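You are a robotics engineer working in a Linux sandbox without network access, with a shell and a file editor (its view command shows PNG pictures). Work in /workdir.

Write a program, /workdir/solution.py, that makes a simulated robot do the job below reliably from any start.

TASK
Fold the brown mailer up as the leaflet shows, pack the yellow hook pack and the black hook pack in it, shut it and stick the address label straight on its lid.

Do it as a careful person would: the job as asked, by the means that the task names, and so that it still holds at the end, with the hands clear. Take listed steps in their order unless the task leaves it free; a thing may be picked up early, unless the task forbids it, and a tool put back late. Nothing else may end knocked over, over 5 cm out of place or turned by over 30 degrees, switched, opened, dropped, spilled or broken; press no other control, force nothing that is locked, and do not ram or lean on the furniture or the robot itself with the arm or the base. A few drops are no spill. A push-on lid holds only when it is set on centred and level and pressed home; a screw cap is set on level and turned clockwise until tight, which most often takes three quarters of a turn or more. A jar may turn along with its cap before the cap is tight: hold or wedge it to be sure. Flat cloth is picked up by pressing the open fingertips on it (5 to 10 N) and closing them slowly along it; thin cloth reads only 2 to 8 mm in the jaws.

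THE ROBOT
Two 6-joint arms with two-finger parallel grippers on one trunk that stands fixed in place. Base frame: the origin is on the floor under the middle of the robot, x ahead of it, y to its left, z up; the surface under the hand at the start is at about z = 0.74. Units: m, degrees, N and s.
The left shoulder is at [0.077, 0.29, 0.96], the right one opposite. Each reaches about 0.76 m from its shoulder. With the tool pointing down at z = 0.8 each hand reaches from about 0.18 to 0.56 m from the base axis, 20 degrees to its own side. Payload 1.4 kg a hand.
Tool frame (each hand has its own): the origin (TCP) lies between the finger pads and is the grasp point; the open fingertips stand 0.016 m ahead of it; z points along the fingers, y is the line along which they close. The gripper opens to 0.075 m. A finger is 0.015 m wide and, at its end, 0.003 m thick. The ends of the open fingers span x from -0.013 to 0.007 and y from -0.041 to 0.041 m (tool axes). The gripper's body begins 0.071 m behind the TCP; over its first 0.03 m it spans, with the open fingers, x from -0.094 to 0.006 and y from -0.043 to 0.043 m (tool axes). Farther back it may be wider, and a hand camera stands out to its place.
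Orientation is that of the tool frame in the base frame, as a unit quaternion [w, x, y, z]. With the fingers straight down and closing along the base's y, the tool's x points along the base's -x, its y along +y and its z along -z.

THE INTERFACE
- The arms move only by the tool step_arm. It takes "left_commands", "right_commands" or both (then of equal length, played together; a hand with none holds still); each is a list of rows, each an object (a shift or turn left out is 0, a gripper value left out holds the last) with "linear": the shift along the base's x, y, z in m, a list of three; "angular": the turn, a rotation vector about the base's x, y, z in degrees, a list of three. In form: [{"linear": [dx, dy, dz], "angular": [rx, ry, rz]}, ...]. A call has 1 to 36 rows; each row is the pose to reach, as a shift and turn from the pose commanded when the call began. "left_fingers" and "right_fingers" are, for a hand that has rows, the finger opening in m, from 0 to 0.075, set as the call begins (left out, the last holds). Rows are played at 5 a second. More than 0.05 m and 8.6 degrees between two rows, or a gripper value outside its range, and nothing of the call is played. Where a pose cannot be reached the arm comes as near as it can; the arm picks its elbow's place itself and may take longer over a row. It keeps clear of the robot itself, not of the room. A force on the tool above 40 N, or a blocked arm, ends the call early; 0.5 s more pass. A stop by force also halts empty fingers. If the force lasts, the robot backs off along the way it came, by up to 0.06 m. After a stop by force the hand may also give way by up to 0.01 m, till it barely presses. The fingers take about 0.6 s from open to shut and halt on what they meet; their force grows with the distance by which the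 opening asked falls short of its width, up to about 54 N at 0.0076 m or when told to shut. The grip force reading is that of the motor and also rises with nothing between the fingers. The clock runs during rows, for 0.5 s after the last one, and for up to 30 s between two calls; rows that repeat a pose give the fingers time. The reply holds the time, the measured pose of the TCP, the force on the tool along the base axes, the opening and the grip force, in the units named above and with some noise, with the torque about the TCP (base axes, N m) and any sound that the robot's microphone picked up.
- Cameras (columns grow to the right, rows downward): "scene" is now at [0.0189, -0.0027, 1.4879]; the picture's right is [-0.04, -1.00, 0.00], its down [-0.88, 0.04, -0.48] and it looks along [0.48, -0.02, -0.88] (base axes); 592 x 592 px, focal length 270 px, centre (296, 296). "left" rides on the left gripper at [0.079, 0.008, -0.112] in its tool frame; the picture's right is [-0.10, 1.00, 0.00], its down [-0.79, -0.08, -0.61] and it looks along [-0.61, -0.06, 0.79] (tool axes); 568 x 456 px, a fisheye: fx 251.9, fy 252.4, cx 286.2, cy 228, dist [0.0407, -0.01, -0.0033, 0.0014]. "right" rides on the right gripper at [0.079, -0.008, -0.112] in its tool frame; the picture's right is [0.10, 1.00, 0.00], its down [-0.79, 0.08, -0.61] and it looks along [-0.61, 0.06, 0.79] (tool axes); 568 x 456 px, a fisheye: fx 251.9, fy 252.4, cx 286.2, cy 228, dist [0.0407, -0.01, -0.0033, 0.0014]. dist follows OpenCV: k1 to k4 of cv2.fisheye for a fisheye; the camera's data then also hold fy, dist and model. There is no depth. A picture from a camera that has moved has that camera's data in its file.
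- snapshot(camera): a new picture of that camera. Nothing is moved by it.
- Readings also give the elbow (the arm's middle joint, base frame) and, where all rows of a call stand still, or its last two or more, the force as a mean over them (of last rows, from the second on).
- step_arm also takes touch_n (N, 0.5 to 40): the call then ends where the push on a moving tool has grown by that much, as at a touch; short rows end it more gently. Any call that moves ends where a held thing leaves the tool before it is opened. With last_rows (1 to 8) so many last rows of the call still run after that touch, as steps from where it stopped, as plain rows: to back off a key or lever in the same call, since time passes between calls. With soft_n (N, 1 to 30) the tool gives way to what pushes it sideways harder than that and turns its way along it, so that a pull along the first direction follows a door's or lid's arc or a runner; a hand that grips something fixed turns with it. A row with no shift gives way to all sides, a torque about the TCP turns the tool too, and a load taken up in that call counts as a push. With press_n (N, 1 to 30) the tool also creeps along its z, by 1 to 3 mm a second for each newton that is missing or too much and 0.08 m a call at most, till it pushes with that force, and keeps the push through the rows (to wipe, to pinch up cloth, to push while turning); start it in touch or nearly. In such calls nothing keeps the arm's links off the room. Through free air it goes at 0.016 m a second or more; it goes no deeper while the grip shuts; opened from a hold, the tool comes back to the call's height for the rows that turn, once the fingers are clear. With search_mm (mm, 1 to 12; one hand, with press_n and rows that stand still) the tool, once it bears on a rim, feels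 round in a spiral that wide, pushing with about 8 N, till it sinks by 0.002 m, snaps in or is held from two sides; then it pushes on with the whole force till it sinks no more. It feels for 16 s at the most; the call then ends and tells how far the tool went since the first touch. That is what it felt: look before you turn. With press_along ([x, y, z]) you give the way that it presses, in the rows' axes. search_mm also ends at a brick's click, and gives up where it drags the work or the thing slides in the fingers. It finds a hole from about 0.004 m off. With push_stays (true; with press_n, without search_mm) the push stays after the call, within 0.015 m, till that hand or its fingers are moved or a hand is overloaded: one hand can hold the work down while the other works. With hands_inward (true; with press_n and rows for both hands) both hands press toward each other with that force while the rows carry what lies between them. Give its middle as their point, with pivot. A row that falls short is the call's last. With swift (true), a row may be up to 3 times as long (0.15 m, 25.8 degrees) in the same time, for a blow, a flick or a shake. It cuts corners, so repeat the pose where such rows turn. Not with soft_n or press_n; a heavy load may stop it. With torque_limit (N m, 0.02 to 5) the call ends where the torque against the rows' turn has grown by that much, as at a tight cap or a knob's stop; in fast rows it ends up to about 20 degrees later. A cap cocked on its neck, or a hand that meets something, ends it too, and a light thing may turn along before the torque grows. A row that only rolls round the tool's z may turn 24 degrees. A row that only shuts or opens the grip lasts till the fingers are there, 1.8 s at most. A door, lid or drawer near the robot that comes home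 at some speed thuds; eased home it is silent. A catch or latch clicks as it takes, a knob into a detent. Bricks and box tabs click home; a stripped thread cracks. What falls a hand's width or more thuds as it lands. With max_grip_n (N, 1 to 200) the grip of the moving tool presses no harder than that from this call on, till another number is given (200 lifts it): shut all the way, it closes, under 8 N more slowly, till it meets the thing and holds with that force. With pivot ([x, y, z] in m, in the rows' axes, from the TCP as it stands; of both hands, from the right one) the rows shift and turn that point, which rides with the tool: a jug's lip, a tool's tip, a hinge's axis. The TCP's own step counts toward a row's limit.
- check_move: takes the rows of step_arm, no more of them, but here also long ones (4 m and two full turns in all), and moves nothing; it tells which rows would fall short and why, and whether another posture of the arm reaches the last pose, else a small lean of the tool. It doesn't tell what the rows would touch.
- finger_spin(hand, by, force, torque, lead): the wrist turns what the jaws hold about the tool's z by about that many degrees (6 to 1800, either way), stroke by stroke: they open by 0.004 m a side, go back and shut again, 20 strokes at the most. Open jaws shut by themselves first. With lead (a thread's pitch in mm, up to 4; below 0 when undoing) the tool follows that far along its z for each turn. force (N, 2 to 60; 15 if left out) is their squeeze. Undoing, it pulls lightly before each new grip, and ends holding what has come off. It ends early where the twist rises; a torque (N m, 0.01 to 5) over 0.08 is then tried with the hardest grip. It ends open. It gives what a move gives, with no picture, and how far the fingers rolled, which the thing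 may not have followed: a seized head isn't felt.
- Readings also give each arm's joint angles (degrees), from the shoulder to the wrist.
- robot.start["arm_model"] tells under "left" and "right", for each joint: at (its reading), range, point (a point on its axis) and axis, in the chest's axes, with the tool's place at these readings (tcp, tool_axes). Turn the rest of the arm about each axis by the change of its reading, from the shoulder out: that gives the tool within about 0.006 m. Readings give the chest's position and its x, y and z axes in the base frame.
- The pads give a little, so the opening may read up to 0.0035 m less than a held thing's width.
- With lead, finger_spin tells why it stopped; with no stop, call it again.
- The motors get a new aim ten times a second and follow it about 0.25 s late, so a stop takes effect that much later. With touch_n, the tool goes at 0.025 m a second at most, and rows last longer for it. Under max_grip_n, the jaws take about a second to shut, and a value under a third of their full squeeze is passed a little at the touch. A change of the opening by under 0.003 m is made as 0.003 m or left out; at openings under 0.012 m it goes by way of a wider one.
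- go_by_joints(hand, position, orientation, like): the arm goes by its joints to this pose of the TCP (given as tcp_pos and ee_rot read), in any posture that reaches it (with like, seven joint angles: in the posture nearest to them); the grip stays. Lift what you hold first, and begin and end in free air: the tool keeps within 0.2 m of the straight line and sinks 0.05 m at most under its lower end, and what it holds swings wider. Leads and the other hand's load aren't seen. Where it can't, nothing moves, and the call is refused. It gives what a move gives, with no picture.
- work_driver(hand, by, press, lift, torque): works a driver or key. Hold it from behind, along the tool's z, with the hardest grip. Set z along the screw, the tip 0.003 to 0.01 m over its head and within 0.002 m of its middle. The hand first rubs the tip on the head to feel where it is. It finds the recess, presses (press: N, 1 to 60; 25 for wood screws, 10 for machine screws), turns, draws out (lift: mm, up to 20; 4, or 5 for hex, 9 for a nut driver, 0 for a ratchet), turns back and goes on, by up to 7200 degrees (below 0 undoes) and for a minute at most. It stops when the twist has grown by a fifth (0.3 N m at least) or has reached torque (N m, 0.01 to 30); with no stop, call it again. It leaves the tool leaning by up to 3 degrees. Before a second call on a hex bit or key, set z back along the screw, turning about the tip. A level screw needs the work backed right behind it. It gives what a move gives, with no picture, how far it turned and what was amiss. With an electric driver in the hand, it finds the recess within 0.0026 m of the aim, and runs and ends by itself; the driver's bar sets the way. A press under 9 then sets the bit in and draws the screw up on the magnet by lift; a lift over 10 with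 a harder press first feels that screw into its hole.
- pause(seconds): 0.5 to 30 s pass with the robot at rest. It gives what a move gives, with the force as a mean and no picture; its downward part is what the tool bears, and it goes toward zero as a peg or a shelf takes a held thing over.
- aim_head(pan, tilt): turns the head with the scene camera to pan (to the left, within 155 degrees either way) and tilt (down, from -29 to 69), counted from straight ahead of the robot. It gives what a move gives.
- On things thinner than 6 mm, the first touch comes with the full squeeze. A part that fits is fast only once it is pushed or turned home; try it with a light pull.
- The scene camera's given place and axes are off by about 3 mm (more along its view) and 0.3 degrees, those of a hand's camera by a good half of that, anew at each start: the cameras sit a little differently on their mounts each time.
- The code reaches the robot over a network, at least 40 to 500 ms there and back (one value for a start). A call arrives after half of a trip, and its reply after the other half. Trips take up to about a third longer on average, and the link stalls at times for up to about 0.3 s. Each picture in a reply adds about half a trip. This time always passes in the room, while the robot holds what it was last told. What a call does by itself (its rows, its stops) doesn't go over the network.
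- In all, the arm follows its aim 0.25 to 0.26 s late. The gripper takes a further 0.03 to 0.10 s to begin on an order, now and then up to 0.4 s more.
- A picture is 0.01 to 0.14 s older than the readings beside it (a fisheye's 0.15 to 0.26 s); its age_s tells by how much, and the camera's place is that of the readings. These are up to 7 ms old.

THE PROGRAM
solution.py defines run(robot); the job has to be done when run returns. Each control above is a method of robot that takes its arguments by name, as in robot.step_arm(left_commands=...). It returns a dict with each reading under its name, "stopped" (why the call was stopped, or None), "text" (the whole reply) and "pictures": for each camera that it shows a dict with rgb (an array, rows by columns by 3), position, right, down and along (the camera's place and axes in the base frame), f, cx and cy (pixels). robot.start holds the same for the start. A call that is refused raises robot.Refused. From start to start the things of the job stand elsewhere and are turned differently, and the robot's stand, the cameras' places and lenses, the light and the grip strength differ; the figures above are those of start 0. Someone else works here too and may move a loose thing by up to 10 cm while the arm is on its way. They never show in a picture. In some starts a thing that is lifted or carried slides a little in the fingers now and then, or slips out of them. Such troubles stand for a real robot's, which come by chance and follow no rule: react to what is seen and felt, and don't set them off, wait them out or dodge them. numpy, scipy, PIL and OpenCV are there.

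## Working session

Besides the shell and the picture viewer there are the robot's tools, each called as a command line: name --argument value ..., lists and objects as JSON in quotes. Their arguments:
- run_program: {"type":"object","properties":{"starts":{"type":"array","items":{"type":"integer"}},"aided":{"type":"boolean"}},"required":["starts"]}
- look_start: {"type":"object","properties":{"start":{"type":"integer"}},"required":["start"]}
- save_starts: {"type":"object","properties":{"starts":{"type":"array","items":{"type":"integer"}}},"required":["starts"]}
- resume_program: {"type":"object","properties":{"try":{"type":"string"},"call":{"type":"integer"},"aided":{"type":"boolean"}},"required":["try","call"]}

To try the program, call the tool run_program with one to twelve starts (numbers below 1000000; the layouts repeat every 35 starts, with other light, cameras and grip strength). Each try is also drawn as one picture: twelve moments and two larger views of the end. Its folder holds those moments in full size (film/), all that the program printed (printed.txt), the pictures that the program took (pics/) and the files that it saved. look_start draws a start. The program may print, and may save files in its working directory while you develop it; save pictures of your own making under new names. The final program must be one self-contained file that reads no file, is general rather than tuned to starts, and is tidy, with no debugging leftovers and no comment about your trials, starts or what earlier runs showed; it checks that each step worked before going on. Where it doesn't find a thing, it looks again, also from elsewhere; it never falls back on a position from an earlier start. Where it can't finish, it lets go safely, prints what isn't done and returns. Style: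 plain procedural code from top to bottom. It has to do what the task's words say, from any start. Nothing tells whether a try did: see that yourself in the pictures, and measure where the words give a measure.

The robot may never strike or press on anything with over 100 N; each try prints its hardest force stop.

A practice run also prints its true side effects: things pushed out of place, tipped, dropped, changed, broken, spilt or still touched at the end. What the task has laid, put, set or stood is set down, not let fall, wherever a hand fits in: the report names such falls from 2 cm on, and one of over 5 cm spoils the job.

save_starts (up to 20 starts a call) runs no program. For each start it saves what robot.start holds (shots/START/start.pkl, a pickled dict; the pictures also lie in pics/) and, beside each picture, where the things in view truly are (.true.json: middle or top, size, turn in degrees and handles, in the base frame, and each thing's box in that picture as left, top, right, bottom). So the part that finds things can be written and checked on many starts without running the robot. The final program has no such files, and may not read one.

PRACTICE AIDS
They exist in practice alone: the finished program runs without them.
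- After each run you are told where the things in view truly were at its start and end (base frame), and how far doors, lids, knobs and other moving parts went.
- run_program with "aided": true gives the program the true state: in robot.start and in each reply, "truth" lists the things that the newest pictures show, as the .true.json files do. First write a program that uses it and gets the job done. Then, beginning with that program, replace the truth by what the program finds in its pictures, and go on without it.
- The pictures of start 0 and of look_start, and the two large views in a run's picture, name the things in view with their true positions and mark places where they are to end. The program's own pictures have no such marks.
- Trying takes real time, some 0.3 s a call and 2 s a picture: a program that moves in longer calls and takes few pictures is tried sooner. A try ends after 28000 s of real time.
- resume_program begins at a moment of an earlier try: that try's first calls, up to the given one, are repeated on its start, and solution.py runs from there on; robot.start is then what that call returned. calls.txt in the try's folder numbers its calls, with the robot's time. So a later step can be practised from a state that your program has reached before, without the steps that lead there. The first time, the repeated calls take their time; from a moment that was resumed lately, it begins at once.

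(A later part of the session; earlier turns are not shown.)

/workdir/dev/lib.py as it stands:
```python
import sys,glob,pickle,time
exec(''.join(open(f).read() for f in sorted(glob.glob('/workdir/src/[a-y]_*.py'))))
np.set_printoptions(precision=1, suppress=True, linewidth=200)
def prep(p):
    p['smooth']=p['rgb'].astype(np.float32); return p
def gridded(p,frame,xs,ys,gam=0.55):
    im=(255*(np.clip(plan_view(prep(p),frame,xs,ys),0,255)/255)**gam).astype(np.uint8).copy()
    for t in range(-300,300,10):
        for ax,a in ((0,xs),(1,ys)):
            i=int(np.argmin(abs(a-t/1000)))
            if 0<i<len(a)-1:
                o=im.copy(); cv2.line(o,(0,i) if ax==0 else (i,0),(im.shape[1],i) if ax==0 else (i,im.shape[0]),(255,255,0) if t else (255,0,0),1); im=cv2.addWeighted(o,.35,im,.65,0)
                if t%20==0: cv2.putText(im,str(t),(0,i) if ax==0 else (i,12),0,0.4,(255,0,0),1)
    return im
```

```bash
cd /workdir && ls && ls src dev && wc -l src/*.py && cat src/a_base.py src/b_motion.py
```

```text
dev
pics
runs
shots
solution.py
src
start0
dev:
build.py
cal0.pkl
cal7.pkl
cam.py
col.py
col2.py
dry.py
errmodel.py
fitcal.py
fric.py
harness.py
k0.py
k1.py
lib.py
m.png
m0.png
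m1.png
m2.png
show.py
spheres.pkl
stiff.py
t_blank.py
tab.py
x1.py
x2.py
x3.py
x4.py
x5.py
x_cal.py

src:
a_base.py
b_motion.py
c_camera.py
d_blank.py
e_setup.py
f_model.py
h_fold.py
  115 src/a_base.py
  162 src/b_motion.py
   46 src/c_camera.py
  119 src/d_blank.py
   29 src/e_setup.py
   50 src/f_model.py
   59 src/h_fold.py
  580 total
import cv2
import numpy as np
from scipy.optimize import least_squares
from scipy.spatial.transform import Rotation

HANDS = ("left", "right")
SIDE = {"left": 1.0, "right": -1.0}
TABLE = 0.74
S = {}


class Failed(Exception):
    """A step that could not be done."""


# ---------------------------------------------------------------- poses

def vec(*a):
    return np.array(a, float)


def unit(v):
    return np.asarray(v, float) / np.linalg.norm(v)


def turn(rotvec_deg):
    return Rotation.from_rotvec(np.asarray(rotvec_deg, float), degrees=True).as_matrix()


def rx(a):
    return turn([a, 0, 0])


def ry(a):
    return turn([0, a, 0])


def rz(a):
    return turn([0, 0, a])


def rotvec(R):
    return Rotation.from_matrix(R).as_rotvec(degrees=True)


def pose(R=np.eye(3), p=(0, 0, 0)):
    T = np.eye(4)
    T[:3, :3], T[:3, 3] = R, p
    return T


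def inv(T):
    return pose(T[:3, :3].T, -T[:3, :3].T @ T[:3, 3])


def apply(T, points):
    return np.asarray(points, float) @ T[:3, :3].T + T[:3, 3]


def shifted(T, d):
    return pose(T[:3, :3], T[:3, 3] + d)


def between(A, B, f):
    return pose(turn(f * rotvec(B[:3, :3] @ A[:3, :3].T)) @ A[:3, :3], A[:3, 3] + f * (B[:3, 3] - A[:3, 3]))


DOWN = ry(180)

# ---------------------------------------------------------------- the arms' geometry

LIMITS = np.array([[-148, 173], [-88, 118], [2, 175], [-88, 88], [2, 178], [-118, 118]], float)
UPPER, FORE, FORE_BEND = 0.264, np.hypot(0.245, 0.06), np.degrees(np.arctan2(0.06, 0.245))
WRIST = 0.074
WRIST_TO_TCP = vec(0.044, 0, 0.1663)


def arm_frames(hand, q):
    """Frames of the upper arm, forearm, wrist link, wrist centre and tool at the joint angles q."""
    s = SIDE[hand]
    shoulder = pose(rz(-s * q[0]), (0.06, 0.3 * s, 0.96)) @ pose(ry(q[1]), (0.02, 0, 0))
    elbow = shoulder @ pose(ry(q[2] - 90), (0, 0, UPPER))
    link = elbow @ pose(ry(q[3] - 90), (0.245, 0, 0.06))
    wrist = link @ pose(rx(s * (q[4] - 90)), (0, 0, -WRIST))
    tool = wrist @ pose(rz(s * q[5]) @ DOWN) @ pose(p=WRIST_TO_TCP)
    return shoulder, elbow, link, wrist, tool


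def joints_for(hand, T):
    """Joint angles for a tool pose, and how far (degrees) they keep from their limits; below 0: out of reach."""
    s = SIDE[hand]
    centre = T[:3, 3] - T[:3, :3] @ WRIST_TO_TCP - vec(0.06, 0.3 * s, 0.96)
    heading = np.degrees(np.arctan2(centre[1], centre[0]))
    R = rz(-heading) @ T[:3, :3] @ DOWN.T
    pitch = np.degrees(np.arctan2(R[0, 2], R[2, 2]))
    lean = np.degrees(np.arcsin(np.clip(-R[1, 2], -1, 1)))
    roll = np.degrees(np.arctan2(R[1, 0], R[1, 1]))
    x = np.hypot(centre[0], centre[1]) - 0.02 + WRIST * np.sin(np.radians(pitch))
    z = centre[2] + WRIST * np.cos(np.radians(pitch))
    cosine = (x * x + z * z - UPPER ** 2 - FORE ** 2) / (2 * UPPER * FORE)
    bend = np.arccos(np.clip(cosine, -1, 1))
    q2 = np.degrees(np.arctan2(x, z) - np.arctan2(FORE * np.sin(bend), UPPER + FORE * np.cos(bend)))
    q3 = np.degrees(bend) + FORE_BEND
    q = vec(-s * heading, q2, q3, pitch + 180 - q2 - q3, 90 + s * lean, s * roll)
    margin = min(np.min(q - LIMITS[:, 0]), np.min(LIMITS[:, 1] - q), np.degrees(bend) - 12 - 100 * max(0, cosine - 1))
    return q, margin


def read_pose(reply, hand):
    return pose(Rotation.from_quat(np.roll(reply[hand + "_ee_rot"], -1)).as_matrix(), reply[hand + "_tcp_pos"])


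def read_joints(reply, hand):
    return np.delete(np.array(reply[hand + "_joint angles"], float), 2)


# ---------------------------------------------------------------- moving

FRICTION = vec(0.2, 0.68, 0.38, 0.33, 0.34, 0.36)
STIFFNESS = np.radians([80, 80, 80, 10, 10, 10])
TIP = vec(0.0015, 0, 0.016)


def small(x):
    return pose(turn(x[:3]), np.asarray(x[3:6]) / 1000)


def true_pose(hand, q, error=None):
    """Where the tool really is at the read joint angles q, by the arm's calibration."""
    x = S["error"][hand] if error is None else error
    foot = pose(p=(0.06, 0.3 * SIDE[hand], 0.96))
    sag = np.zeros(6)
    frames = arm_frames(hand, q)
    weight = np.cross(frames[3][:3, 2], [0, 0, 1])
    sag[3], sag[4] = x[18] * weight @ frames[2][:3, 1], x[19] * SIDE[hand] * weight @ frames[2][:3, 0]
    return foot @ small(x[6:12]) @ inv(foot) @ arm_frames(hand, q + x[:6] + sag)[4] @ small(x[12:18])


def motor_joints(hand, T):
    """The joint readings at which the tool really is at T, and their margin to the limits."""
    M = T
    for _ in range(5):
        q, margin = joints_for(hand, M)
        now = true_pose(hand, q)
        M = arm_frames(hand, q)[4]
        M = pose(T[:3, :3] @ now[:3, :3].T @ M[:3, :3], M[:3, 3] + T[:3, 3] - now[:3, 3])
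    return joints_for(hand, M)


def wind_up(hand, q, force):
    """How far (degrees) the soft joints must be aimed past q for the fingertips to push with this force."""
    if not np.any(force):
        return np.zeros(6)
    tips = [apply(arm_frames(hand, q + step)[4], TIP) for step in np.vstack([np.zeros(6), 0.01 * np.eye(6)])]
    return (tips[1:] - tips[0]) @ force / np.radians(0.01) / STIFFNESS


def tool(hand):
    return true_pose(hand, joints_for(hand, read_pose(S["reply"], hand))[0])


def opening(hand):
    return S["reply"][hand + "_gripper_width"]


def begin(robot):
    S.update(robot=robot, reply=robot.start, error={h: np.zeros(20) for h in HANDS})
    S["command"] = {h: read_pose(robot.start, h) for h in HANDS}
    S["aim"] = dict(S["command"])
    S["lag"] = {h: np.zeros(6) for h in HANDS}
    S["push"] = {h: np.zeros(3) for h in HANDS}
    S["mount"] = {h: inv(S["command"][h]) @ camera_pose(robot.start["pictures"][h]) for h in HANDS}


def play(commands, **options):
    """Sends motor poses, row by row, and keeps track of what is commanded."""
    for hand, poses in commands.items():
        C = S["command"][hand]
        options[hand + "_commands"] = [{"linear": (T[:3, 3] - C[:3, 3]).tolist(),
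                                        "angular": rotvec(T[:3, :3] @ C[:3, :3].T).tolist()} for T in poses]
    reply = S["reply"] = S["robot"].step_arm(**options)
    for hand, poses in commands.items():
        S["command"][hand] = poses[-1]
        if reply["stopped"] or hand + " hand out of reach" in reply["text"]:
            S["command"][hand] = read_pose(reply, hand)
            S["aim"][hand] = tool(hand)
            S["lag"][hand], S["push"][hand] = np.zeros(6), np.zeros(3)
    return reply["stopped"]


def move(paths, speed=0.15, fingers=None, rest=0, **options):
    """Moves one or both tools in step through their ways: lists of poses, or of (pose, force to push with)."""
    ways = {}
    for hand, path in paths.items():
        steps = [step if isinstance(step, tuple) else (step, np.zeros(3)) for step in (path if isinstance(path, list) else [path])]
        ways[hand] = [(S["aim"][hand], S["push"][hand])] + [(T, np.asarray(force, float)) for T, force in steps]
    legs = max(len(way) for way in ways.values())
    ways = {h: way + [way[-1]] * (legs - len(way)) for h, way in ways.items()}
    spin = min(36, 15 + 200 * speed)
    times = [0]
    for i in range(legs - 1):
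        times.append(times[-1] + 1e-4 + max(max(
            np.linalg.norm(way[i + 1][0][:3, 3] - way[i][0][:3, 3]) / speed,
            np.linalg.norm(rotvec(way[i + 1][0][:3, :3] @ way[i][0][:3, :3].T)) / spin,
            np.linalg.norm((way[i + 1][1] - way[i][1]) * [3, 3, 1]) / 20) for way in ways.values()))
    marks = [0]
    for b in times[1:]:
        if b - marks[-1] >= 0.15 or b == times[-1]:
            marks += list(np.linspace(marks[-1], b, 1 + int(np.ceil((b - marks[-1]) / 0.2)))[1:])
    rows = {h: [] for h in ways}
    for hand, way in ways.items():
        before = motor_joints(hand, way[0][0])[0]
        for f in np.interp(marks[1:], times, range(legs)):
            i = min(int(f), legs - 2)
            (A, a), (B, b) = way[i:i + 2]
            q, margin = motor_joints(hand, between(A, B, f - i))
            if margin < -8:
                raise Failed(f"the {hand} arm cannot reach its pose")
            S["lag"][hand] = np.clip(S["lag"][hand] + 4 * (q - before), -FRICTION, FRICTION)
            before = q
            q = q + S["lag"][hand] + wind_up(hand, q, a + (f - i) * (b - a))
            rows[hand].append(arm_frames(hand, np.clip(q, LIMITS[:, 0] + 1, LIMITS[:, 1] - 1))[4])
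        rows[hand] += [rows[hand][-1]] * rest
        S["aim"][hand], S["push"][hand] = way[-1]
    rows = thin_out(rows)
    options.update({h + "_fingers": w for h, w in (fingers or {}).items()})
    for i in range(0, len(next(iter(rows.values()))), 36):
        stopped = play({h: r[i:i + 36] for h, r in rows.items()}, **options)
        if stopped:
            return stopped
    return None


def swing(hand, A, B):
    """A way from pose A to pose B through free air that the joints can follow: a list of poses."""
    straight = [between(A, B, f) for f in np.linspace(0, 1, 9)[1:]]
    a, b = motor_joints(hand, A)[0], motor_joints(hand, B)[0]
    if all(motor_joints(hand, T)[1] > 0 for T in straight[:-1]) and abs(a[5] - b[5]) < 150:
        return straight
    way = [true_pose(hand, a + f * (b - a)) for f in np.linspace(0, 1, 9)[1:-1]]
    return [shifted(T, [0, 0, max(0, U[2, 3] - T[2, 3])]) for T, U in zip(way, straight)] + [B]


def thin_out(rows):
    """Puts in rows where a step would be longer than the robot takes."""
    out = {h: [S["command"][h]] for h in rows}
    for i in range(len(next(iter(rows.values())))):
        n = 1 + int(max(max(np.linalg.norm(r[i][:3, 3] - out[h][-1][:3, 3]) / 0.048,
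                            np.linalg.norm(rotvec(r[i][:3, :3] @ out[h][-1][:3, :3].T)) / 8.4) for h, r in rows.items()))
        for h, r in rows.items():
            out[h] += [between(out[h][-1], r[i], k / n) for k in range(1, n + 1)]
    return {h: r[1:] for h, r in out.items()}


def settle(*hands, within=0.001):
    """Takes out what friction has left between aim and place."""
    for _ in range(2):
        rows = {}
        for hand in hands:
            if np.linalg.norm(tool(hand)[:3, 3] - S["aim"][hand][:3, 3]) > within:
                aim = motor_joints(hand, S["aim"][hand])[0]
                now = joints_for(hand, read_pose(S["reply"], hand))[0]
                lead = joints_for(hand, S["command"][hand])[0] - now
                off = aim - now
                lead = np.where(np.abs(off) < 0.08, lead, np.where(lead * off > 0, lead, 0.7 * FRICTION * np.sign(off)))
                S["lag"][hand] = np.clip(lead, -1.6 * FRICTION, 1.6 * FRICTION)
                q = np.clip(aim + S["lag"][hand], LIMITS[:, 0] + 1, LIMITS[:, 1] - 1)
                rows[hand] = [arm_frames(hand, q)[4]] * 2
        if not rows:
            return
        play(thin_out(rows))


def grip(widths, rows=4, **options):
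    options.update({h + "_fingers": w for h, w in widths.items()})
    play({h: [S["command"][h]] * rows for h in widths}, **options)
```

```bash
cd /workdir && cat src/c_camera.py src/d_blank.py src/e_setup.py
```

```text
# ---------------------------------------------------------------- cameras

def camera_pose(picture):
    u, _, vt = np.linalg.svd(np.stack([picture["right"], picture["down"], picture["along"]], 1))
    return pose(u @ vt, picture["position"])


def look(camera):
    """A new picture, with the camera's calibrated pose under "pose"."""
    picture = dict(S["robot"].snapshot(camera=camera)["pictures"][camera])
    picture["camera"] = camera
    if camera == "scene":
        picture["pose"] = camera_pose(picture) @ S.get("head error", np.eye(4))
    else:
        picture["joints"] = joints_for(camera, camera_pose(picture) @ inv(S["mount"][camera]))[0]
        picture["pose"] = true_pose(camera, picture["joints"]) @ S["mount"][camera]
    picture["smooth"] = cv2.GaussianBlur(picture["rgb"].astype(np.float32), (0, 0), 0.7)
    return picture


def project(picture, points, camera=None):
    c = apply(inv(picture["pose"] if camera is None else camera), points)
    if "dist" not in picture:
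        return c[..., :2] / np.maximum(c[..., 2:], 1e-3) * picture["f"] + [picture["cx"], picture["cy"]]
    r = np.hypot(c[..., 0], c[..., 1]) + 1e-12
    angle = np.arctan2(r, c[..., 2])
    scale = angle * np.polyval(list(picture["dist"][::-1]) + [1], angle * angle) / r
    return c[..., :2] * scale[..., None] * [picture["f"], picture["fy"]] + [picture["cx"], picture["cy"]]


def sample(image, uv):
    uv = np.asarray(uv, np.float32)
    return cv2.remap(image, uv[..., 0], uv[..., 1], cv2.INTER_LINEAR)


def redness(rgb):
    """Above 0 on card, well below 0 on the table top, about 0 on the robot."""
    return (rgb[..., 0] - rgb[..., 1]) / (rgb.sum(-1) + 30)


def plan_view(picture, frame, xs, ys):
    """The picture as seen square onto the plane z = 0 of a frame; rows run along xs, columns along ys."""
    grid = np.stack(np.broadcast_arrays(xs[:, None], ys[None, :], 0.0), -1)
    return sample(picture["smooth"], project(picture, apply(frame, grid)))


# ---------------------------------------------------------------- the flat blank
# The mailer's frame: origin under the middle of its floor, x toward the lid, y to the left, z up.

CARD = 0.003
HALF_OUTLINE = np.array([
    (-117.5, 12), (-117.5, 85), (-116, 85), (-116, 116), (-101, 138), (-63, 138), (-57.5, 138), (-57.5, 149),
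    (-52.5, 149), (-49.5, 216), (49.5, 216), (52.5, 149), (57.5, 149), (57.5, 138), (63, 138), (101, 138),
    (116, 116), (116, 85), (119, 83), (130, 102), (145, 114), (168, 128), (201, 128), (219.5, 78), (227.5, 73),
    (267, 73), (278, 69), (282, 58), (282, 0)]) / 1000
OUTLINE = np.vstack([HALF_OUTLINE, HALF_OUTLINE[::-1] * [1, -1]])


def edge_points(polygon, step=0.004):
    """Points along the long sides of a clockwise polygon, with their outward normals."""
    points, normals = [], []
    for a, b in zip(polygon, np.roll(polygon, -1, 0)):
        length = np.linalg.norm(b - a)
        for t in np.arange(0.004, length - 0.003, step) if length > 0.012 else []:
            points.append([*(a + (b - a) * t / length), CARD])
            normals.append([(a[1] - b[1]) / length, (b[0] - a[0]) / length, 0])
    return np.array(points), np.array(normals)


def find_edges(picture, camera, points, normals, reach):
    """Seeks the step from card to table across each point; gives which were found, where, and the normals."""
    uv = project(picture, points, camera)
    along = project(picture, points + 1e-4 * np.cross(normals, [0, 0, 1]), camera) - uv
    across = np.c_[-along[:, 1], along[:, 0]] / np.linalg.norm(along, axis=1, keepdims=True)
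    across *= np.sign(np.sum(across * (project(picture, points + 1e-4 * normals, camera) - uv), 1))[:, None]
    steps = np.arange(-reach - 6, reach + 6.1, 0.5)
    line = sample(picture["smooth"], uv[:, None] + steps[None, :, None] * across[:, None])
    red = redness(line)
    fall = (line[:, 10:-14, 0] - line[:, 14:-10, 0]) * ((red[:, 4:-20] > 0.02) & (red[:, 24:] < -0.05))
    i, k = np.arange(len(uv)), np.clip(fall.argmax(1), 1, fall.shape[1] - 2)
    a, b, c = fall[i, k - 1], fall[i, k], fall[i, k + 1]
    found = (b > 8) & (a > 0) & (c > 0) & (b >= a) & (b >= c)
    t = steps[12 + k] + 0.25 * (a - c) / np.minimum(a - 2 * b + c, -1e-6)
    return found, uv + t[:, None] * across, across


def fit_outline(picture, camera_of, count, reaches, stiffness):
    """Fits count numbers, which give the camera's pose in the mailer's frame, to the blank's outline."""
    points, normals = edge_points(OUTLINE)
    x = np.zeros(count)
    for reach in reaches:
        found, at, across = find_edges(picture, camera_of(x), points, normals, reach)
        if found.sum() < 40:
            return x, 0
        start = x
        fit = least_squares(lambda y: np.r_[
            np.sum((project(picture, points[found], camera_of(y)) - at[found]) * across[found], 1),
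            (y - start) * (0.5 if reach > 15 else 0.02), y * stiffness], x, loss="cauchy", f_scale=reach / 4)
        x = fit.x
    return x, int(np.sum(np.abs(fit.fun[:found.sum()]) < 1))


def on_table(x, y, yaw):
    return pose(rz(yaw), (x, y, TABLE))


def yaw_of(T):
    return np.degrees(np.arctan2(T[1, 0], T[0, 0]))


def find_blank(picture):
    """The pose of the flat blank in a scene picture, or None."""
    cell = 0.006
    xs, ys = np.arange(-0.25, 1.15, cell), np.arange(-0.75, 0.95, cell)
    red = redness(plan_view(picture, pose(p=(0, 0, TABLE + CARD)), xs, ys))
    vote = (np.clip((red - 0.03) / 0.03, 0, 1) - np.clip((-red - 0.03) / 0.04, 0, 1)).astype(np.float32)
    best, half = (0, None), 52
    for yaw in range(-180, 180, 3):
        shape = np.zeros((2 * half + 1, 2 * half + 1), np.uint8)
        corners = (OUTLINE @ rz(yaw)[:2, :2].T)[:, ::-1] / cell + half
        cv2.fillPoly(shape, [np.round(corners * 16).astype(np.int32)], 1, shift=4)
        weights = 2.0 * shape - cv2.dilate(shape, np.ones((7, 7), np.uint8))
        _, score, _, (j, i) = cv2.minMaxLoc(cv2.matchTemplate(vote, weights.astype(np.float32), cv2.TM_CCORR))
        if score > best[0]:
            best = score, on_table(xs[i + half], ys[j + half], yaw)
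    if best[1] is None:
        return None
    placed = lambda x: best[1] @ pose(rz(x[0]), (x[1] / 1000, x[2] / 1000, 0))
    x, hits = fit_outline(picture, lambda x: inv(placed(x)) @ picture["pose"], 3, (6, 4, 3, 2), 0)
    return placed(x) if hits > 120 else None


def calibrate_head(picture, blank):
    """Corrects the scene camera's pose so that the blank has its true size and shape on the table."""
    x, hits = fit_outline(picture, lambda x: inv(blank) @ picture["pose"] @ small(x), 6, (3, 2, 2),
                          vec(2, 2, 2, 0.2, 0.2, 0.1))
    if hits > 120:
        S["head error"] = S.get("head error", np.eye(4)) @ small(x)


def sight_blank(hand, blank):
    """Measures the tool's true pose from a picture of the blank and adds it to the arm's calibration."""
    picture = look(hand)
    guess = inv(blank) @ picture["pose"]
    camera_of = lambda x: pose(turn(x[:3]) @ guess[:3, :3], guess[:3, 3] + x[3:] / 1000)
    sights = S.setdefault("sights", {h: [] for h in HANDS})[hand]
    x, hits = fit_outline(picture, camera_of, 6, (60, 40, 30, 20, 12, 6, 4, 3)[3 * (len(sights) > 1):], 0)
    if hits < 70:
        return False
    sights.append((picture["joints"], blank @ camera_of(x) @ inv(S["mount"][hand])))
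    spread = vec(1, 1.5, 1.5, 5, 4, 3, 0.7, 0.7, 0.7, 12, 8, 4, 0.4, 0.4, 0.7, 2.5, 2.5, 2.5, 0.6, 0.6)
    usual = np.r_[np.zeros(18), 0.6, 0.6]

    def misfit(error):
        out = [(error - usual) / spread]
        for q, seen in sights:
            T = true_pose(hand, q, error)
            out += [rotvec(T[:3, :3] @ seen[:3, :3].T) / 0.35, (T[:3, 3] - seen[:3, 3]) / 0.001]
        return np.concatenate(out)

    S["error"][hand] = least_squares(misfit, S["error"][hand], loss="soft_l1", f_scale=2, max_nfev=8).x
    S["aim"][hand] = tool(hand)
    return True


# ---------------------------------------------------------------- getting ready

def hand_pose(tip, pointing=(0, 0, -1), camera_side=(-1, 0, 0), point=TIP):
    """The tool pose that puts a point of the tool at tip, fingers along pointing, hand camera to camera_side."""
    z = unit(pointing)
    x = unit(np.asarray(camera_side, float) - z * (z @ np.asarray(camera_side, float)))
    R = np.stack([x, np.cross(z, x), z], 1)
    return pose(R, np.asarray(tip, float) - R @ point)


def park(*hands):
    move({h: swing(h, S["aim"][h], pose(DOWN, (0.29, 0.33 * SIDE[h], 0.99))) for h in hands}, speed=0.22)


def calibrate_arm(hand, blank):
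    s = SIDE[hand]
    centre = blank[:3, 3]
    toward = np.degrees(np.arctan2(centre[1] - 0.3 * s, centre[0] - 0.06))
    for dx, dy, height, yaw, pitch, lean in ((0, 0.04, 0.13, 0, 0, 0), (-0.08, 0.1, 0.08, -30, -25, 0),
                                             (-0.04, -0.05, 0.07, 70, 0, -25), (0.08, 0, 0.07, 90, -10, 20),
                                             (0.1, 0.06, 0.08, 0, -30, 20), (0.06, 0.1, 0.07, -80, -10, -20),
                                             (-0.06, 0.06, 0.06, -60, 10, 20), (0, 0.06, 0.1, 20, 10, -15)):
        R = rz(toward) @ ry(pitch) @ rx(s * lean) @ rz(s * yaw) @ DOWN
        T = pose(R, centre + vec(dx, s * dy, height))
        if motor_joints(hand, T)[1] > 3:
            move({hand: swing(hand, S["aim"][hand], T)}, speed=0.2, rest=1)
            sight_blank(hand, blank)
```

```bash
cd /workdir && cat src/f_model.py src/h_fold.py dev/x5.py dev/harness.py dev/build.py dev/dry.py dev/show.py
```

```text
# ---------------------------------------------------------------- the mailer's panels

def make_panels():
    """For each panel: its parent, its crease (x out along the flat panel, z up) and its outline in the flat blank."""
    panels = {}

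    def add(name, parent, origin, heading, outline):
        crease = pose(rz(heading), (origin[0] / 1000, origin[1] / 1000, CARD / 2))
        panels[name] = parent, crease, np.c_[np.array(outline, float), np.full(len(outline), 1.5)] / 1000

    def both(half):
        return half + [(x, -y) for x, y in half[::-1]]

    add("floor", None, (0, 0), 0, both([(-56.5, 88), (56.5, 88)]))
    add("front", "floor", (-56.5, 0), 180, both([(-107.5, 1), (-110.5, 7), (-117.5, 10), (-117.5, 85), (-56.5, 85)]))
    add("back", "floor", (56.5, 0), 0, both([(56.5, 85), (117.5, 85)]))
    add("lid", "back", (117.5, 0), 0, both([(117.5, 77), (227.5, 77)]))
    add("flap", "lid", (227.5, 0), 0, both([(227.5, 73), (267, 73), (278, 69), (282, 58)]))
    ear = [(60, 85), (60, 138), (101, 138), (116, 116), (116, 85)]
    for hand, s in SIDE.items():
        for name, parent, y, outline in (
                ("front ear", "front", 85, [(-x, y) for x, y in ear]), ("back ear", "back", 85, ear),
                ("wing", "lid", 77, [(119, 77), (119, 83), (130, 102), (145, 114), (168, 128), (201, 128), (219.5, 77)]),
                ("outer", "floor", 88.2, [(-57.5, 88.2), (-57.5, 149.3), (57.5, 149.3), (57.5, 88.2)]),
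                ("top", hand + " outer", 149.3, [(-52.5, 149.3), (-52.5, 156.1), (52.5, 156.1), (52.5, 149.3)]),
                ("inner", hand + " top", 156.1, [(-52.5, 156.1), (-49.5, 216), (49.5, 216), (52.5, 156.1)])):
            add(f"{hand} {name}", parent, (0, s * y), s * 90, [(x, s * y) for x, y in outline])
    return panels


PANELS = make_panels()


def placing(name, angles):
    """Takes points of the flat blank to where a panel has them at these crease angles, in the mailer's frame."""
    parent, crease, _ = PANELS[name]
    if parent is None:
        return np.eye(4)
    return placing(parent, angles) @ crease @ pose(ry(-angles[name])) @ inv(crease)


def crease_frame(name):
    return placing(PANELS[name][0], S["angles"]) @ PANELS[name][1]


def on_arc(name, angle, radius, along=0.0, behind=0.0):
    """The point, in the mailer's frame, that lies behind a panel's middle plane when its crease is at this angle."""
    return apply(crease_frame(name) @ pose(ry(-angle)), (radius, along, -behind))


# ---------------------------------------------------------------- folding

def other(hand):
    return "left" if hand == "right" else "right"


def at(tip, pointing, camera_side, finger=(0, 0, 0)):
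    """A tool pose from the mailer's frame. finger leads from between the fingertips to the one that is put at tip."""
    R = hand_pose((0, 0, 0), pointing, camera_side)[:3, :3]
    point = TIP + vec(0, np.linalg.norm(finger) * np.sign(R[:, 1] @ finger), 0)
    S["pt"] = point
    return S["box"] @ hand_pose(tip, pointing, camera_side, point)


def along_box(v):
    return S["box"][:3, :3] @ np.asarray(v, float)


def raised(T, height):
    return shifted(T, (0, 0, height))


def backed(T, distance):
    return shifted(T, -distance * T[:3, 2])


def go(targets, fingers=None, speed=0.22):
    """Takes hands through free air to their poses."""
    move({h: swing(h, S["aim"][h], T) for h, T in targets.items()}, speed=speed, fingers=fingers)


def press(hand, T, force):
    move({hand: [T, (T, (0, 0, -force))]}, speed=0.08)


def let_up(hand, height=0.04):
    move({hand: [S["aim"][hand], raised(S["aim"][hand], height)]}, speed=0.12)


def feel_table(hand, T):
    """Sets the fingertip on the table at pose T, and gives how much higher than thought it lies."""
    move({hand: [raised(T, 0.008), T, (T, (0, 0, -3))]}, speed=0.06, rest=1)
    return tool(hand)[2, 3] - T[2, 3]


def flick(hand, way, outward, toward, force, pose_at):
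    """Pushes a fingertip against a flat panel's edge and drags the edge up along way, so that it stays a little up."""
    start = pose_at(way[0] + 0.007 * outward)
    level = feel_table(hand, start)
    pushes = [(raised(pose_at(p), level), along_box(force * unit(toward - p))) for p in way]
    move({hand: [raised(start, level), pushes[0]]}, speed=0.04, rest=1)
    where(hand)
    move({hand: pushes[1:]}, speed=0.08, rest=5)
    where(hand); tell('flicked')
    move({hand: [pushes[-1][0], raised(pose_at(way[-1] + 0.03 * outward), level)]}, speed=0.08)
    tell('rel')
    return level
def run(robot):
    dev_begin(robot); robot=S['robot']; S['angles']={n:0. for n in PANELS}
    hand,holder='right','left'; s=SIDE[hand]
    spot=vec(0.025,-s*0.035,0.003)
    H=at(spot,(0.1,s*0.65,-1),(0,-s,0))
    w=0.04
    P=lambda p,t=0.22:at(p,(t,-s*0.3,-1),(0,s,0),(-w/2,0,0))
    y=-s*0.028
    way=[on_arc('front',a,0.061,y)-[0,0,0.0015] for a in(0,10,20,30)]
    go({holder:raised(H,0.03),hand:raised(P(way[0]-[0.007,0,0]),0.03)},{hand:w,holder:0})
    press(holder,H,14)
    level=flick(hand,way,vec(-1,0,0),spot*[1,0.3,1],6,P)
    look(hand)
    Q=lambda p:raised(at(p,(0.65,-s*0.45,-1),(-0.3,s,0),(-w/2,0,0)),level)
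    move({hand:[Q((-0.13,s*0.03,0.02)),Q((-0.125,s*0.03,0.002)),Q((-0.108,s*0.03,0.003))]},speed=0.05); where(hand); tell('scoop')
    move({hand:[Q(on_arc('front',a,0.042,-s*0.03,0.0015)) for a in(20,40,60,80)]},speed=0.06,rest=10); where(hand); tell('80')
    look(hand)
    move({hand:[Q(on_arc('front',a,0.05,-s*0.03,0.0015)) for a in(60,40)]+[Q(on_arc('front',35,0.085,-s*0.03)),Q((-0.11,s*0.05,0.1))]},speed=0.08); tell('rel')
    P=lambda p:at(p,(0.25,-s*0.22,-1),(-1,0,0),(0,s*w/2,0))
    way=[on_arc('back',a,0.12,s*0.128)-[0,s*a*0.0001,0.0015] for a in(0,10,20,30,40)]
    go({hand:raised(P(way[0]+[0,s*0.007,0]),0.08)})
    level=flick(hand,way,vec(0,s,0),spot+[0.08,0,0.04],4,P)
    look(hand); look('scene')
    checkpoint('a')

import pickle as _pk, base64 as _b64, zlib as _zl
np.set_printoptions(precision=1, suppress=True, linewidth=200)
class _Count:
    def __init__(s, r, n): s._r = r; s.n = n; s.start = r.start; s.Refused = r.Refused; s.truth = {}; s.last=None
    def __getattr__(s, k):
        f = getattr(s._r, k)
        def g(*a, **kw):
            out = f(*a, **kw); s.n += 1
            if isinstance(out, dict):
                s.last = out.get('truth')
                extra = [l for l in out.get('text', '').split('\n') if any(w in l for w in ('stopped', 'reach', 'leant', 'sound', 'click', 'heard', 'clear', 'left the', 'thud', 'slid'))]
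                if extra: print('  !', s.n, ' | '.join(extra)[:300])
            return out
        return g
SHORT = {'front wall': 'F', 'back wall': 'B', 'lid': 'Lid', 'tuck flap': 'T', 'left front ear': 'lfe', 'right front ear': 'rfe', 'left back ear': 'lbe', 'right back ear': 'rbe',
         'left outer wall': 'lo', 'left wall top': 'lt', 'left inner wall': 'li', 'right outer wall': 'ro', 'right wall top': 'rt', 'right inner wall': 'ri', 'left lid wing': 'lw', 'right lid wing': 'rw'}
def truth():
    d = {}
    for t in S['robot'].last or []:
        if t['name'] == 'brown mailer': d['box'] = t
        elif t['name'][13:] in SHORT: d[SHORT[t['name'][13:]]] = t['now']
        elif t['name'] == 'address label': d['label'] = t
    return d
def tell(tag=''):
    d = truth(); b = d.get('box')
    s = ' '.join(f"{k}={d[k]:.0f}" for k in SHORT.values() if k in d and abs(d[k]) > 0.6)
    print(f"[{S['robot'].n}] {tag}:", s, moved(b))
def where(h, pt=None):
    pt = S.get('pt', TIP) if pt is None else pt
    B = S['box']; T = inv(B) @ tool(h); A = inv(B) @ S['aim'][h]
    print(' ', h[0], 'tip', apply(T, pt) * 1000, 'aim', apply(A, pt) * 1000, 'F', B[:3, :3].T @ S['reply'][h + '_ft_force'], 'w %.1f' % (opening(h) * 1000), 'rot', rotvec(T[:3,:3]@A[:3,:3].T))
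def checkpoint(name):
    d = {k: v for k, v in S.items() if k != 'robot'}
    d['reply'] = {k: v for k, v in d['reply'].items() if k != 'pictures'}
    _pk.dump((S['robot'].n, d), open(f'ck_{name}.pkl', 'wb')); print('CHECKPOINT', name, S['robot'].n)
def dev_begin(robot):
    if _STATE:
        n, d = _pk.loads(_zl.decompress(_b64.b64decode(_STATE))); S['push']={h:np.zeros(3) for h in HANDS}; S.update(d); S['robot'] = _Count(robot, n); return True
    begin(_Count(robot, 0)); return False
def keep(name, obj): _pk.dump(obj, open(name + '.pkl', 'wb'))
def moved(b):
    if not b: return ''
    s = '| box %s %s t%s' % (b['centre'], b['yaw'] + 90, b['tilt'])
    if s == S.get('_moved'): return ''
    S['_moved'] = s; return s
import sys,glob,pickle,base64,zlib
# build.py experiment.py [checkpoint.pkl]
src=''.join(open(f).read() for f in sorted(glob.glob('/workdir/src/[a-y]_*.py')))
st=''
if len(sys.argv)>2:
    raw=open(sys.argv[2],'rb').read(); st=base64.b64encode(zlib.compress(raw)).decode(); print('resume at call',pickle.loads(raw)[0])
open('/workdir/solution.py','w').write(src+open('/workdir/dev/harness.py').read()+f'\n_STATE={st!r}\n'+open(sys.argv[1]).read())
compile(open('/workdir/solution.py').read(),'s','exec')
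# dry run of solution.py on an ideal robot: reach, wrist distance, hand-hand and hand-table clearance
import runpy,sys,numpy as np,io,contextlib,os
from scipy.spatial import cKDTree
from scipy.spatial.transform import Rotation
G=runpy.run_path('/workdir/solution.py'); G=G['run'].__globals__; S=G['S']
C={'__name__':'x'}; exec(open('/workdir/dev/col.py').read().replace('step=0.003','step=0.006'),C)
import functools,pickle
FR,X=pickle.load(open('/workdir/dev/spheres.pkl','rb'))
parts=functools.lru_cache(None)(lambda h,w:np.vstack(list(C['parts'](h,w).values())))
class Any(dict):
    def __missing__(s,k): return 90.
class R:
    Refused=Exception; start={}; n=0
    def step_arm(s,**k):
        rep=dict(S['reply']); rep.update(stopped=None,text='',truth=[]); rows={}
        for h in('left','right'):
            if h+'_fingers' in k: rep[h+'_gripper_width']=k[h+'_fingers']
            Cm=S['command'][h]
            rows[h]=[G['pose'](G['turn'](r['angular'])@Cm[:3,:3],Cm[:3,3]+r['linear']) for r in k.get(h+'_commands',[])]
            if rows[h]:
                q=G['motor_joints'](h,S['aim'][h])[0]; T=G['arm_frames'](h,q)[4]
                rep[h+'_tcp_pos']=T[:3,3]; rep[h+'_ee_rot']=np.roll(Rotation.from_matrix(T[:3,:3]).as_quat(),1)
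        n=max(map(len,rows.values())); worst=[999]*4; mar={}
        for i in sorted(set(list(range(0,n,2))+[n-1])):
            fr={};P={}
            for h in rows:
                q,m=G['joints_for'](h,rows[h][i] if rows[h] else S['command'][h]); fr[h]=G['arm_frames'](h,q)
                if m<mar.get(h,(99,))[0]: mar[h]=(round(m),np.round(q))
                P[h]=G['apply'](G['true_pose'](h,q),parts(h,round(float(rep[h+'_gripper_width']),2)))
            Q={h:np.array([G['apply'](fr[h][k],c[:3]/1000)*1000 for k,c in zip(FR,X)]) for h in fr}
            d=[(np.linalg.norm(Q['left'][:,None]-Q['right'][None],axis=-1)-X[:,3,None]-X[None,:,3]).min(),999]
            d+=[cKDTree(P['left']).query(P['right'],distance_upper_bound=.05)[0].min()*1000]
            worst[:3]=np.minimum(worst[:3],d)
        bad=[f'{h} margin {m}' for h,m in mar.items() if m[0]<2]+[f'arms {worst[0]:.0f}']*int(worst[0]<15)+[f'hands {worst[2]:.0f}']*int(worst[2]<12)
        if bad:
            import traceback
            st=[f for f in traceback.extract_stack() if f.filename.endswith('solution.py') and f.name not in('play','move','g')]
            msg=f'{st[-1].name}: {st[-1].line[:60]} -> '+'; '.join(bad)
            if st[-1].lineno!=getattr(s,'ln',0): sys.stderr.write(msg+'\n')
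            s.ln=st[-1].lineno
        return rep
    def pause(s,**k): return dict(S['reply'])
G['look']=lambda c:None; G['truth']=lambda:Any(box=None); G['checkpoint']=lambda n:None; G['DRY']=True
os.chdir('/tmp')
with contextlib.redirect_stdout(io.StringIO()): G['run'](R())
print('dry ok')
import sys,glob,cv2,numpy as np,os
# show.py run [cam] [from:to] ; montage of the run's pictures
run=sys.argv[1]; cam=sys.argv[2] if len(sys.argv)>2 else 'all'
fs=[f for f in sorted(glob.glob(f'/workdir/runs/{run}*/pics/*.png')) if not os.path.basename(f).startswith('000') and (cam=='all' or cam in os.path.basename(f) or (cam=='hand' and 'scene' not in f))]
if len(sys.argv)>3: fs=eval('fs['+sys.argv[3]+']') if ':' in sys.argv[3] else [fs[int(i)] for i in sys.argv[3].split(',')]
ims=[]
for f in fs:
    im=cv2.imread(f)
    if 'scene' in f:
        c=[int(x) for x in os.environ.get('C','285,290,95').split(',')]
        im=cv2.resize(im[c[1]-c[2]:c[1]+c[2],c[0]-c[2]*5//4:c[0]+c[2]*5//4],(480,384),interpolation=cv2.INTER_CUBIC)
    else: im=im[::-1,::-1][60:444,44:524]
    im=(255*(im/255.)**0.75).astype(np.uint8).copy()
    cv2.putText(im,os.path.basename(f)[:-4],(5,18),0,0.6,(0,0,255),2); ims.append(im)
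n=min(len(ims),3 if len(ims) in (3,5,6,9) else 4)
while len(ims)%n: ims.append(np.zeros_like(ims[0]))
M=np.vstack([np.hstack(ims[i:i+n]) for i in range(0,len(ims),n)])
if M.shape[1]>1500: M=cv2.resize(M,None,fx=1500/M.shape[1],fy=1500/M.shape[1],interpolation=cv2.INTER_AREA)
cv2.imwrite('/workdir/dev/m.png',M); print(len(fs))
```

View /workdir/start0/pics/000_scene.png

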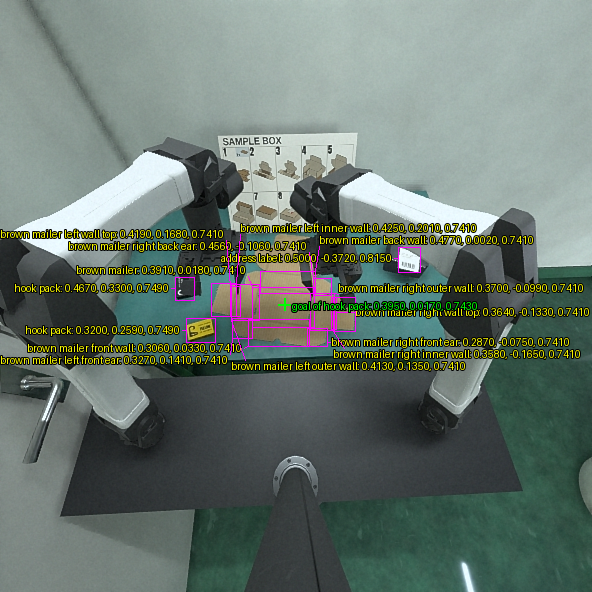

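```bash
cd /workdir && python3 dev/build.py dev/x5.py runs/008_start0/ck_cal.pkl && python3 dev/dry.py; cat dev/col.py | head -50
```

```text
resume at call 35
dry ok
exec(open('/workdir/dev/lib.py').read())
import re
from scipy.spatial import cKDTree
def hull_pts(P,step=0.003):
    from scipy.spatial import ConvexHull
    P=np.array(P,float)/1000; H=ConvexHull(P); out=[]
    for s in H.simplices:
        a,b,c=P[s]; n=int(max(np.linalg.norm(b-a),np.linalg.norm(c-a),np.linalg.norm(c-b))/step)+1
        for i in range(n+1):
            for j in range(n+1-i): out.append(a+(b-a)*i/n+(c-a)*j/n)
    out=np.array(out); _,k=np.unique(np.round(out/step*1.5),axis=0,return_index=True); return out[k]
FING=hull_pts([(7,0,16),(-4,0,16),(7,3,16),(-4,3,16),(7,8,-10),(-45,0,-17),(-45,5,-17),(-90,0,-40),(-90,5,-40),(7,25,-52),(7,0,-71),(7,25,-71),(-90,0,-71),(-90,10,-71)])
BODY=hull_pts([(x,y,z) for x in(-94,6) for y in(-43,43) for z in(-71,-101)])
MOT=hull_pts([(-44+30*np.cos(a),30*np.sin(a),z) for a in np.arange(0,6.28,.5) for z in(-101,-190)])
def parts(h,w):
    CAM=hull_pts([(79+x,8*SIDE[h]+y,-112+z) for x in(-17,17) for y in(-17,17) for z in(-17,17)])
    return {'f+':FING+[0,w/2,0],'f-':FING*[1,-1,1]-[0,w/2,0],'body':BODY,'mot':MOT,'cam':CAM}
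if __name__=='__main__':
  d=pickle.load(open('runs/014_start0/col.pkl','rb'))
  res=[];free=[]
  for L,Lr,wl,wr,Ts,txt in d:
    m=re.search(r'\(row (\d+): the arm would meet the other',txt)
    pl={k:cKDTree(apply(Lr,v)) for k,v in parts('left',wl).items()}; pr=parts('right',wr)
    def dist(T):
        return min((t.query(apply(T,v))[0].min()*1000,a,b) for a,t in pl.items() for b,v in pr.items())
    if m:
        i=int(m.group(1))-3
        if i<1: continue
        res.append((round(dist(Ts[i-1])[0]),round(dist(Ts[i])[0]),*dist(Ts[i])[1:],wl,wr))
    elif 'every' in txt: free.append(round(dist(Ts[-1])[0]))
  for r in sorted(res,key=lambda r:(r[2],r[3],r[0])): print(*r,end=' | ')
  print(sorted(free))feel_table: move({hand: [raised(T, 0.008), T, (T, (0, 0, -3))]}, speed=0 -> arms 12
flick: move({hand: [raised(start, level), pushes[0]]}, speed=0.04,  -> arms 1; hands 0
flick: move({hand: pushes[1:]}, speed=0.08, rest=5) -> arms -1; hands 1
flick: move({hand: [pushes[-1][0], raised(pose_at(way[-1] + 0.03 *  -> arms -0; hands 1
```

View /workdir/runs/005_start0/pics/015_right.png

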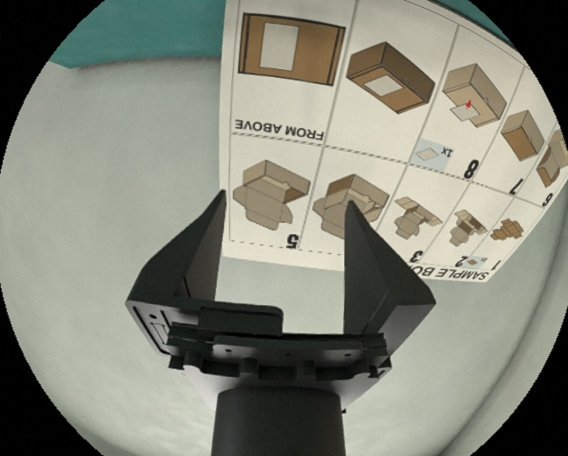

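```bash
cd /workdir && python3 - <<'E'
s=open('dev/dry.py').read()
s=s.replace("""msg=f'{st[-1].name}: {st[-1].line[:60]} -> '+'; '.join(bad)
            if st[-1].lineno!=getattr(s,'ln',0): sys.stderr.write(msg+'\\n')
            s.ln=st[-1].lineno""","""msg='>'.join(f'{f.name}:{f.lineno}' for f in st)+f' {st[-1].line[:40]} -> '+'; '.join(bad)
            key=tuple(f.lineno for f in st)
            if key!=getattr(s,'ln',0): sys.stderr.write(msg+'\\n')
            s.ln=key""")
open('dev/dry.py','w').write(s)
E
python3 dev/dry.py; grep -n "flick(" solution.py | cut -c1-100
```

```text
dry ok
569:def flick(hand, way, outward, toward, force, pose_at):
640:    level=flick(hand,way,vec(-1,0,0),spot*[1,0.3,1],6,P)
650:    level=flick(hand,way,vec(0,s,0),spot+[0.08,0,0.04],4,P)run:640>flick:572>feel_table:565 move({hand: [raised(T, 0.008), T, (T, (0 -> arms 12
run:640>flick:574 move({hand: [raised(start, level), pushe -> arms 1; hands 0
run:640>flick:576 move({hand: pushes[1:]}, speed=0.08, res -> arms -1; hands 1
run:640>flick:578 move({hand: [pushes[-1][0], raised(pose_ -> arms -0; hands 1
```

```bash
cd /workdir && sed -i 's/y=-s\*0.028/y=s*0.025/; s/on_arc(.front.,a,0.061,y)/on_arc("front",a,0.061,-y)/; s/spot\*\[1,0.3,1\]/spot*[1,0.5,1]/' dev/x5.py && python3 dev/build.py dev/x5.py runs/008_start0/ck_cal.pkl && python3 dev/dry.py
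```

```text
resume at call 35
dry okrun:639>press:556 move({hand: [T, (T, (0, 0, -force))]}, s -> arms 13
run:640>flick:572>feel_table:565 move({hand: [raised(T, 0.008), T, (T, (0 -> arms 13
run:640>flick:574 move({hand: [raised(start, level), pushe -> arms -2; hands 1
run:640>flick:576 move({hand: pushes[1:]}, speed=0.08, res -> arms -4; hands 1
run:640>flick:578 move({hand: [pushes[-1][0], raised(pose_ -> arms -3; hands 1
```

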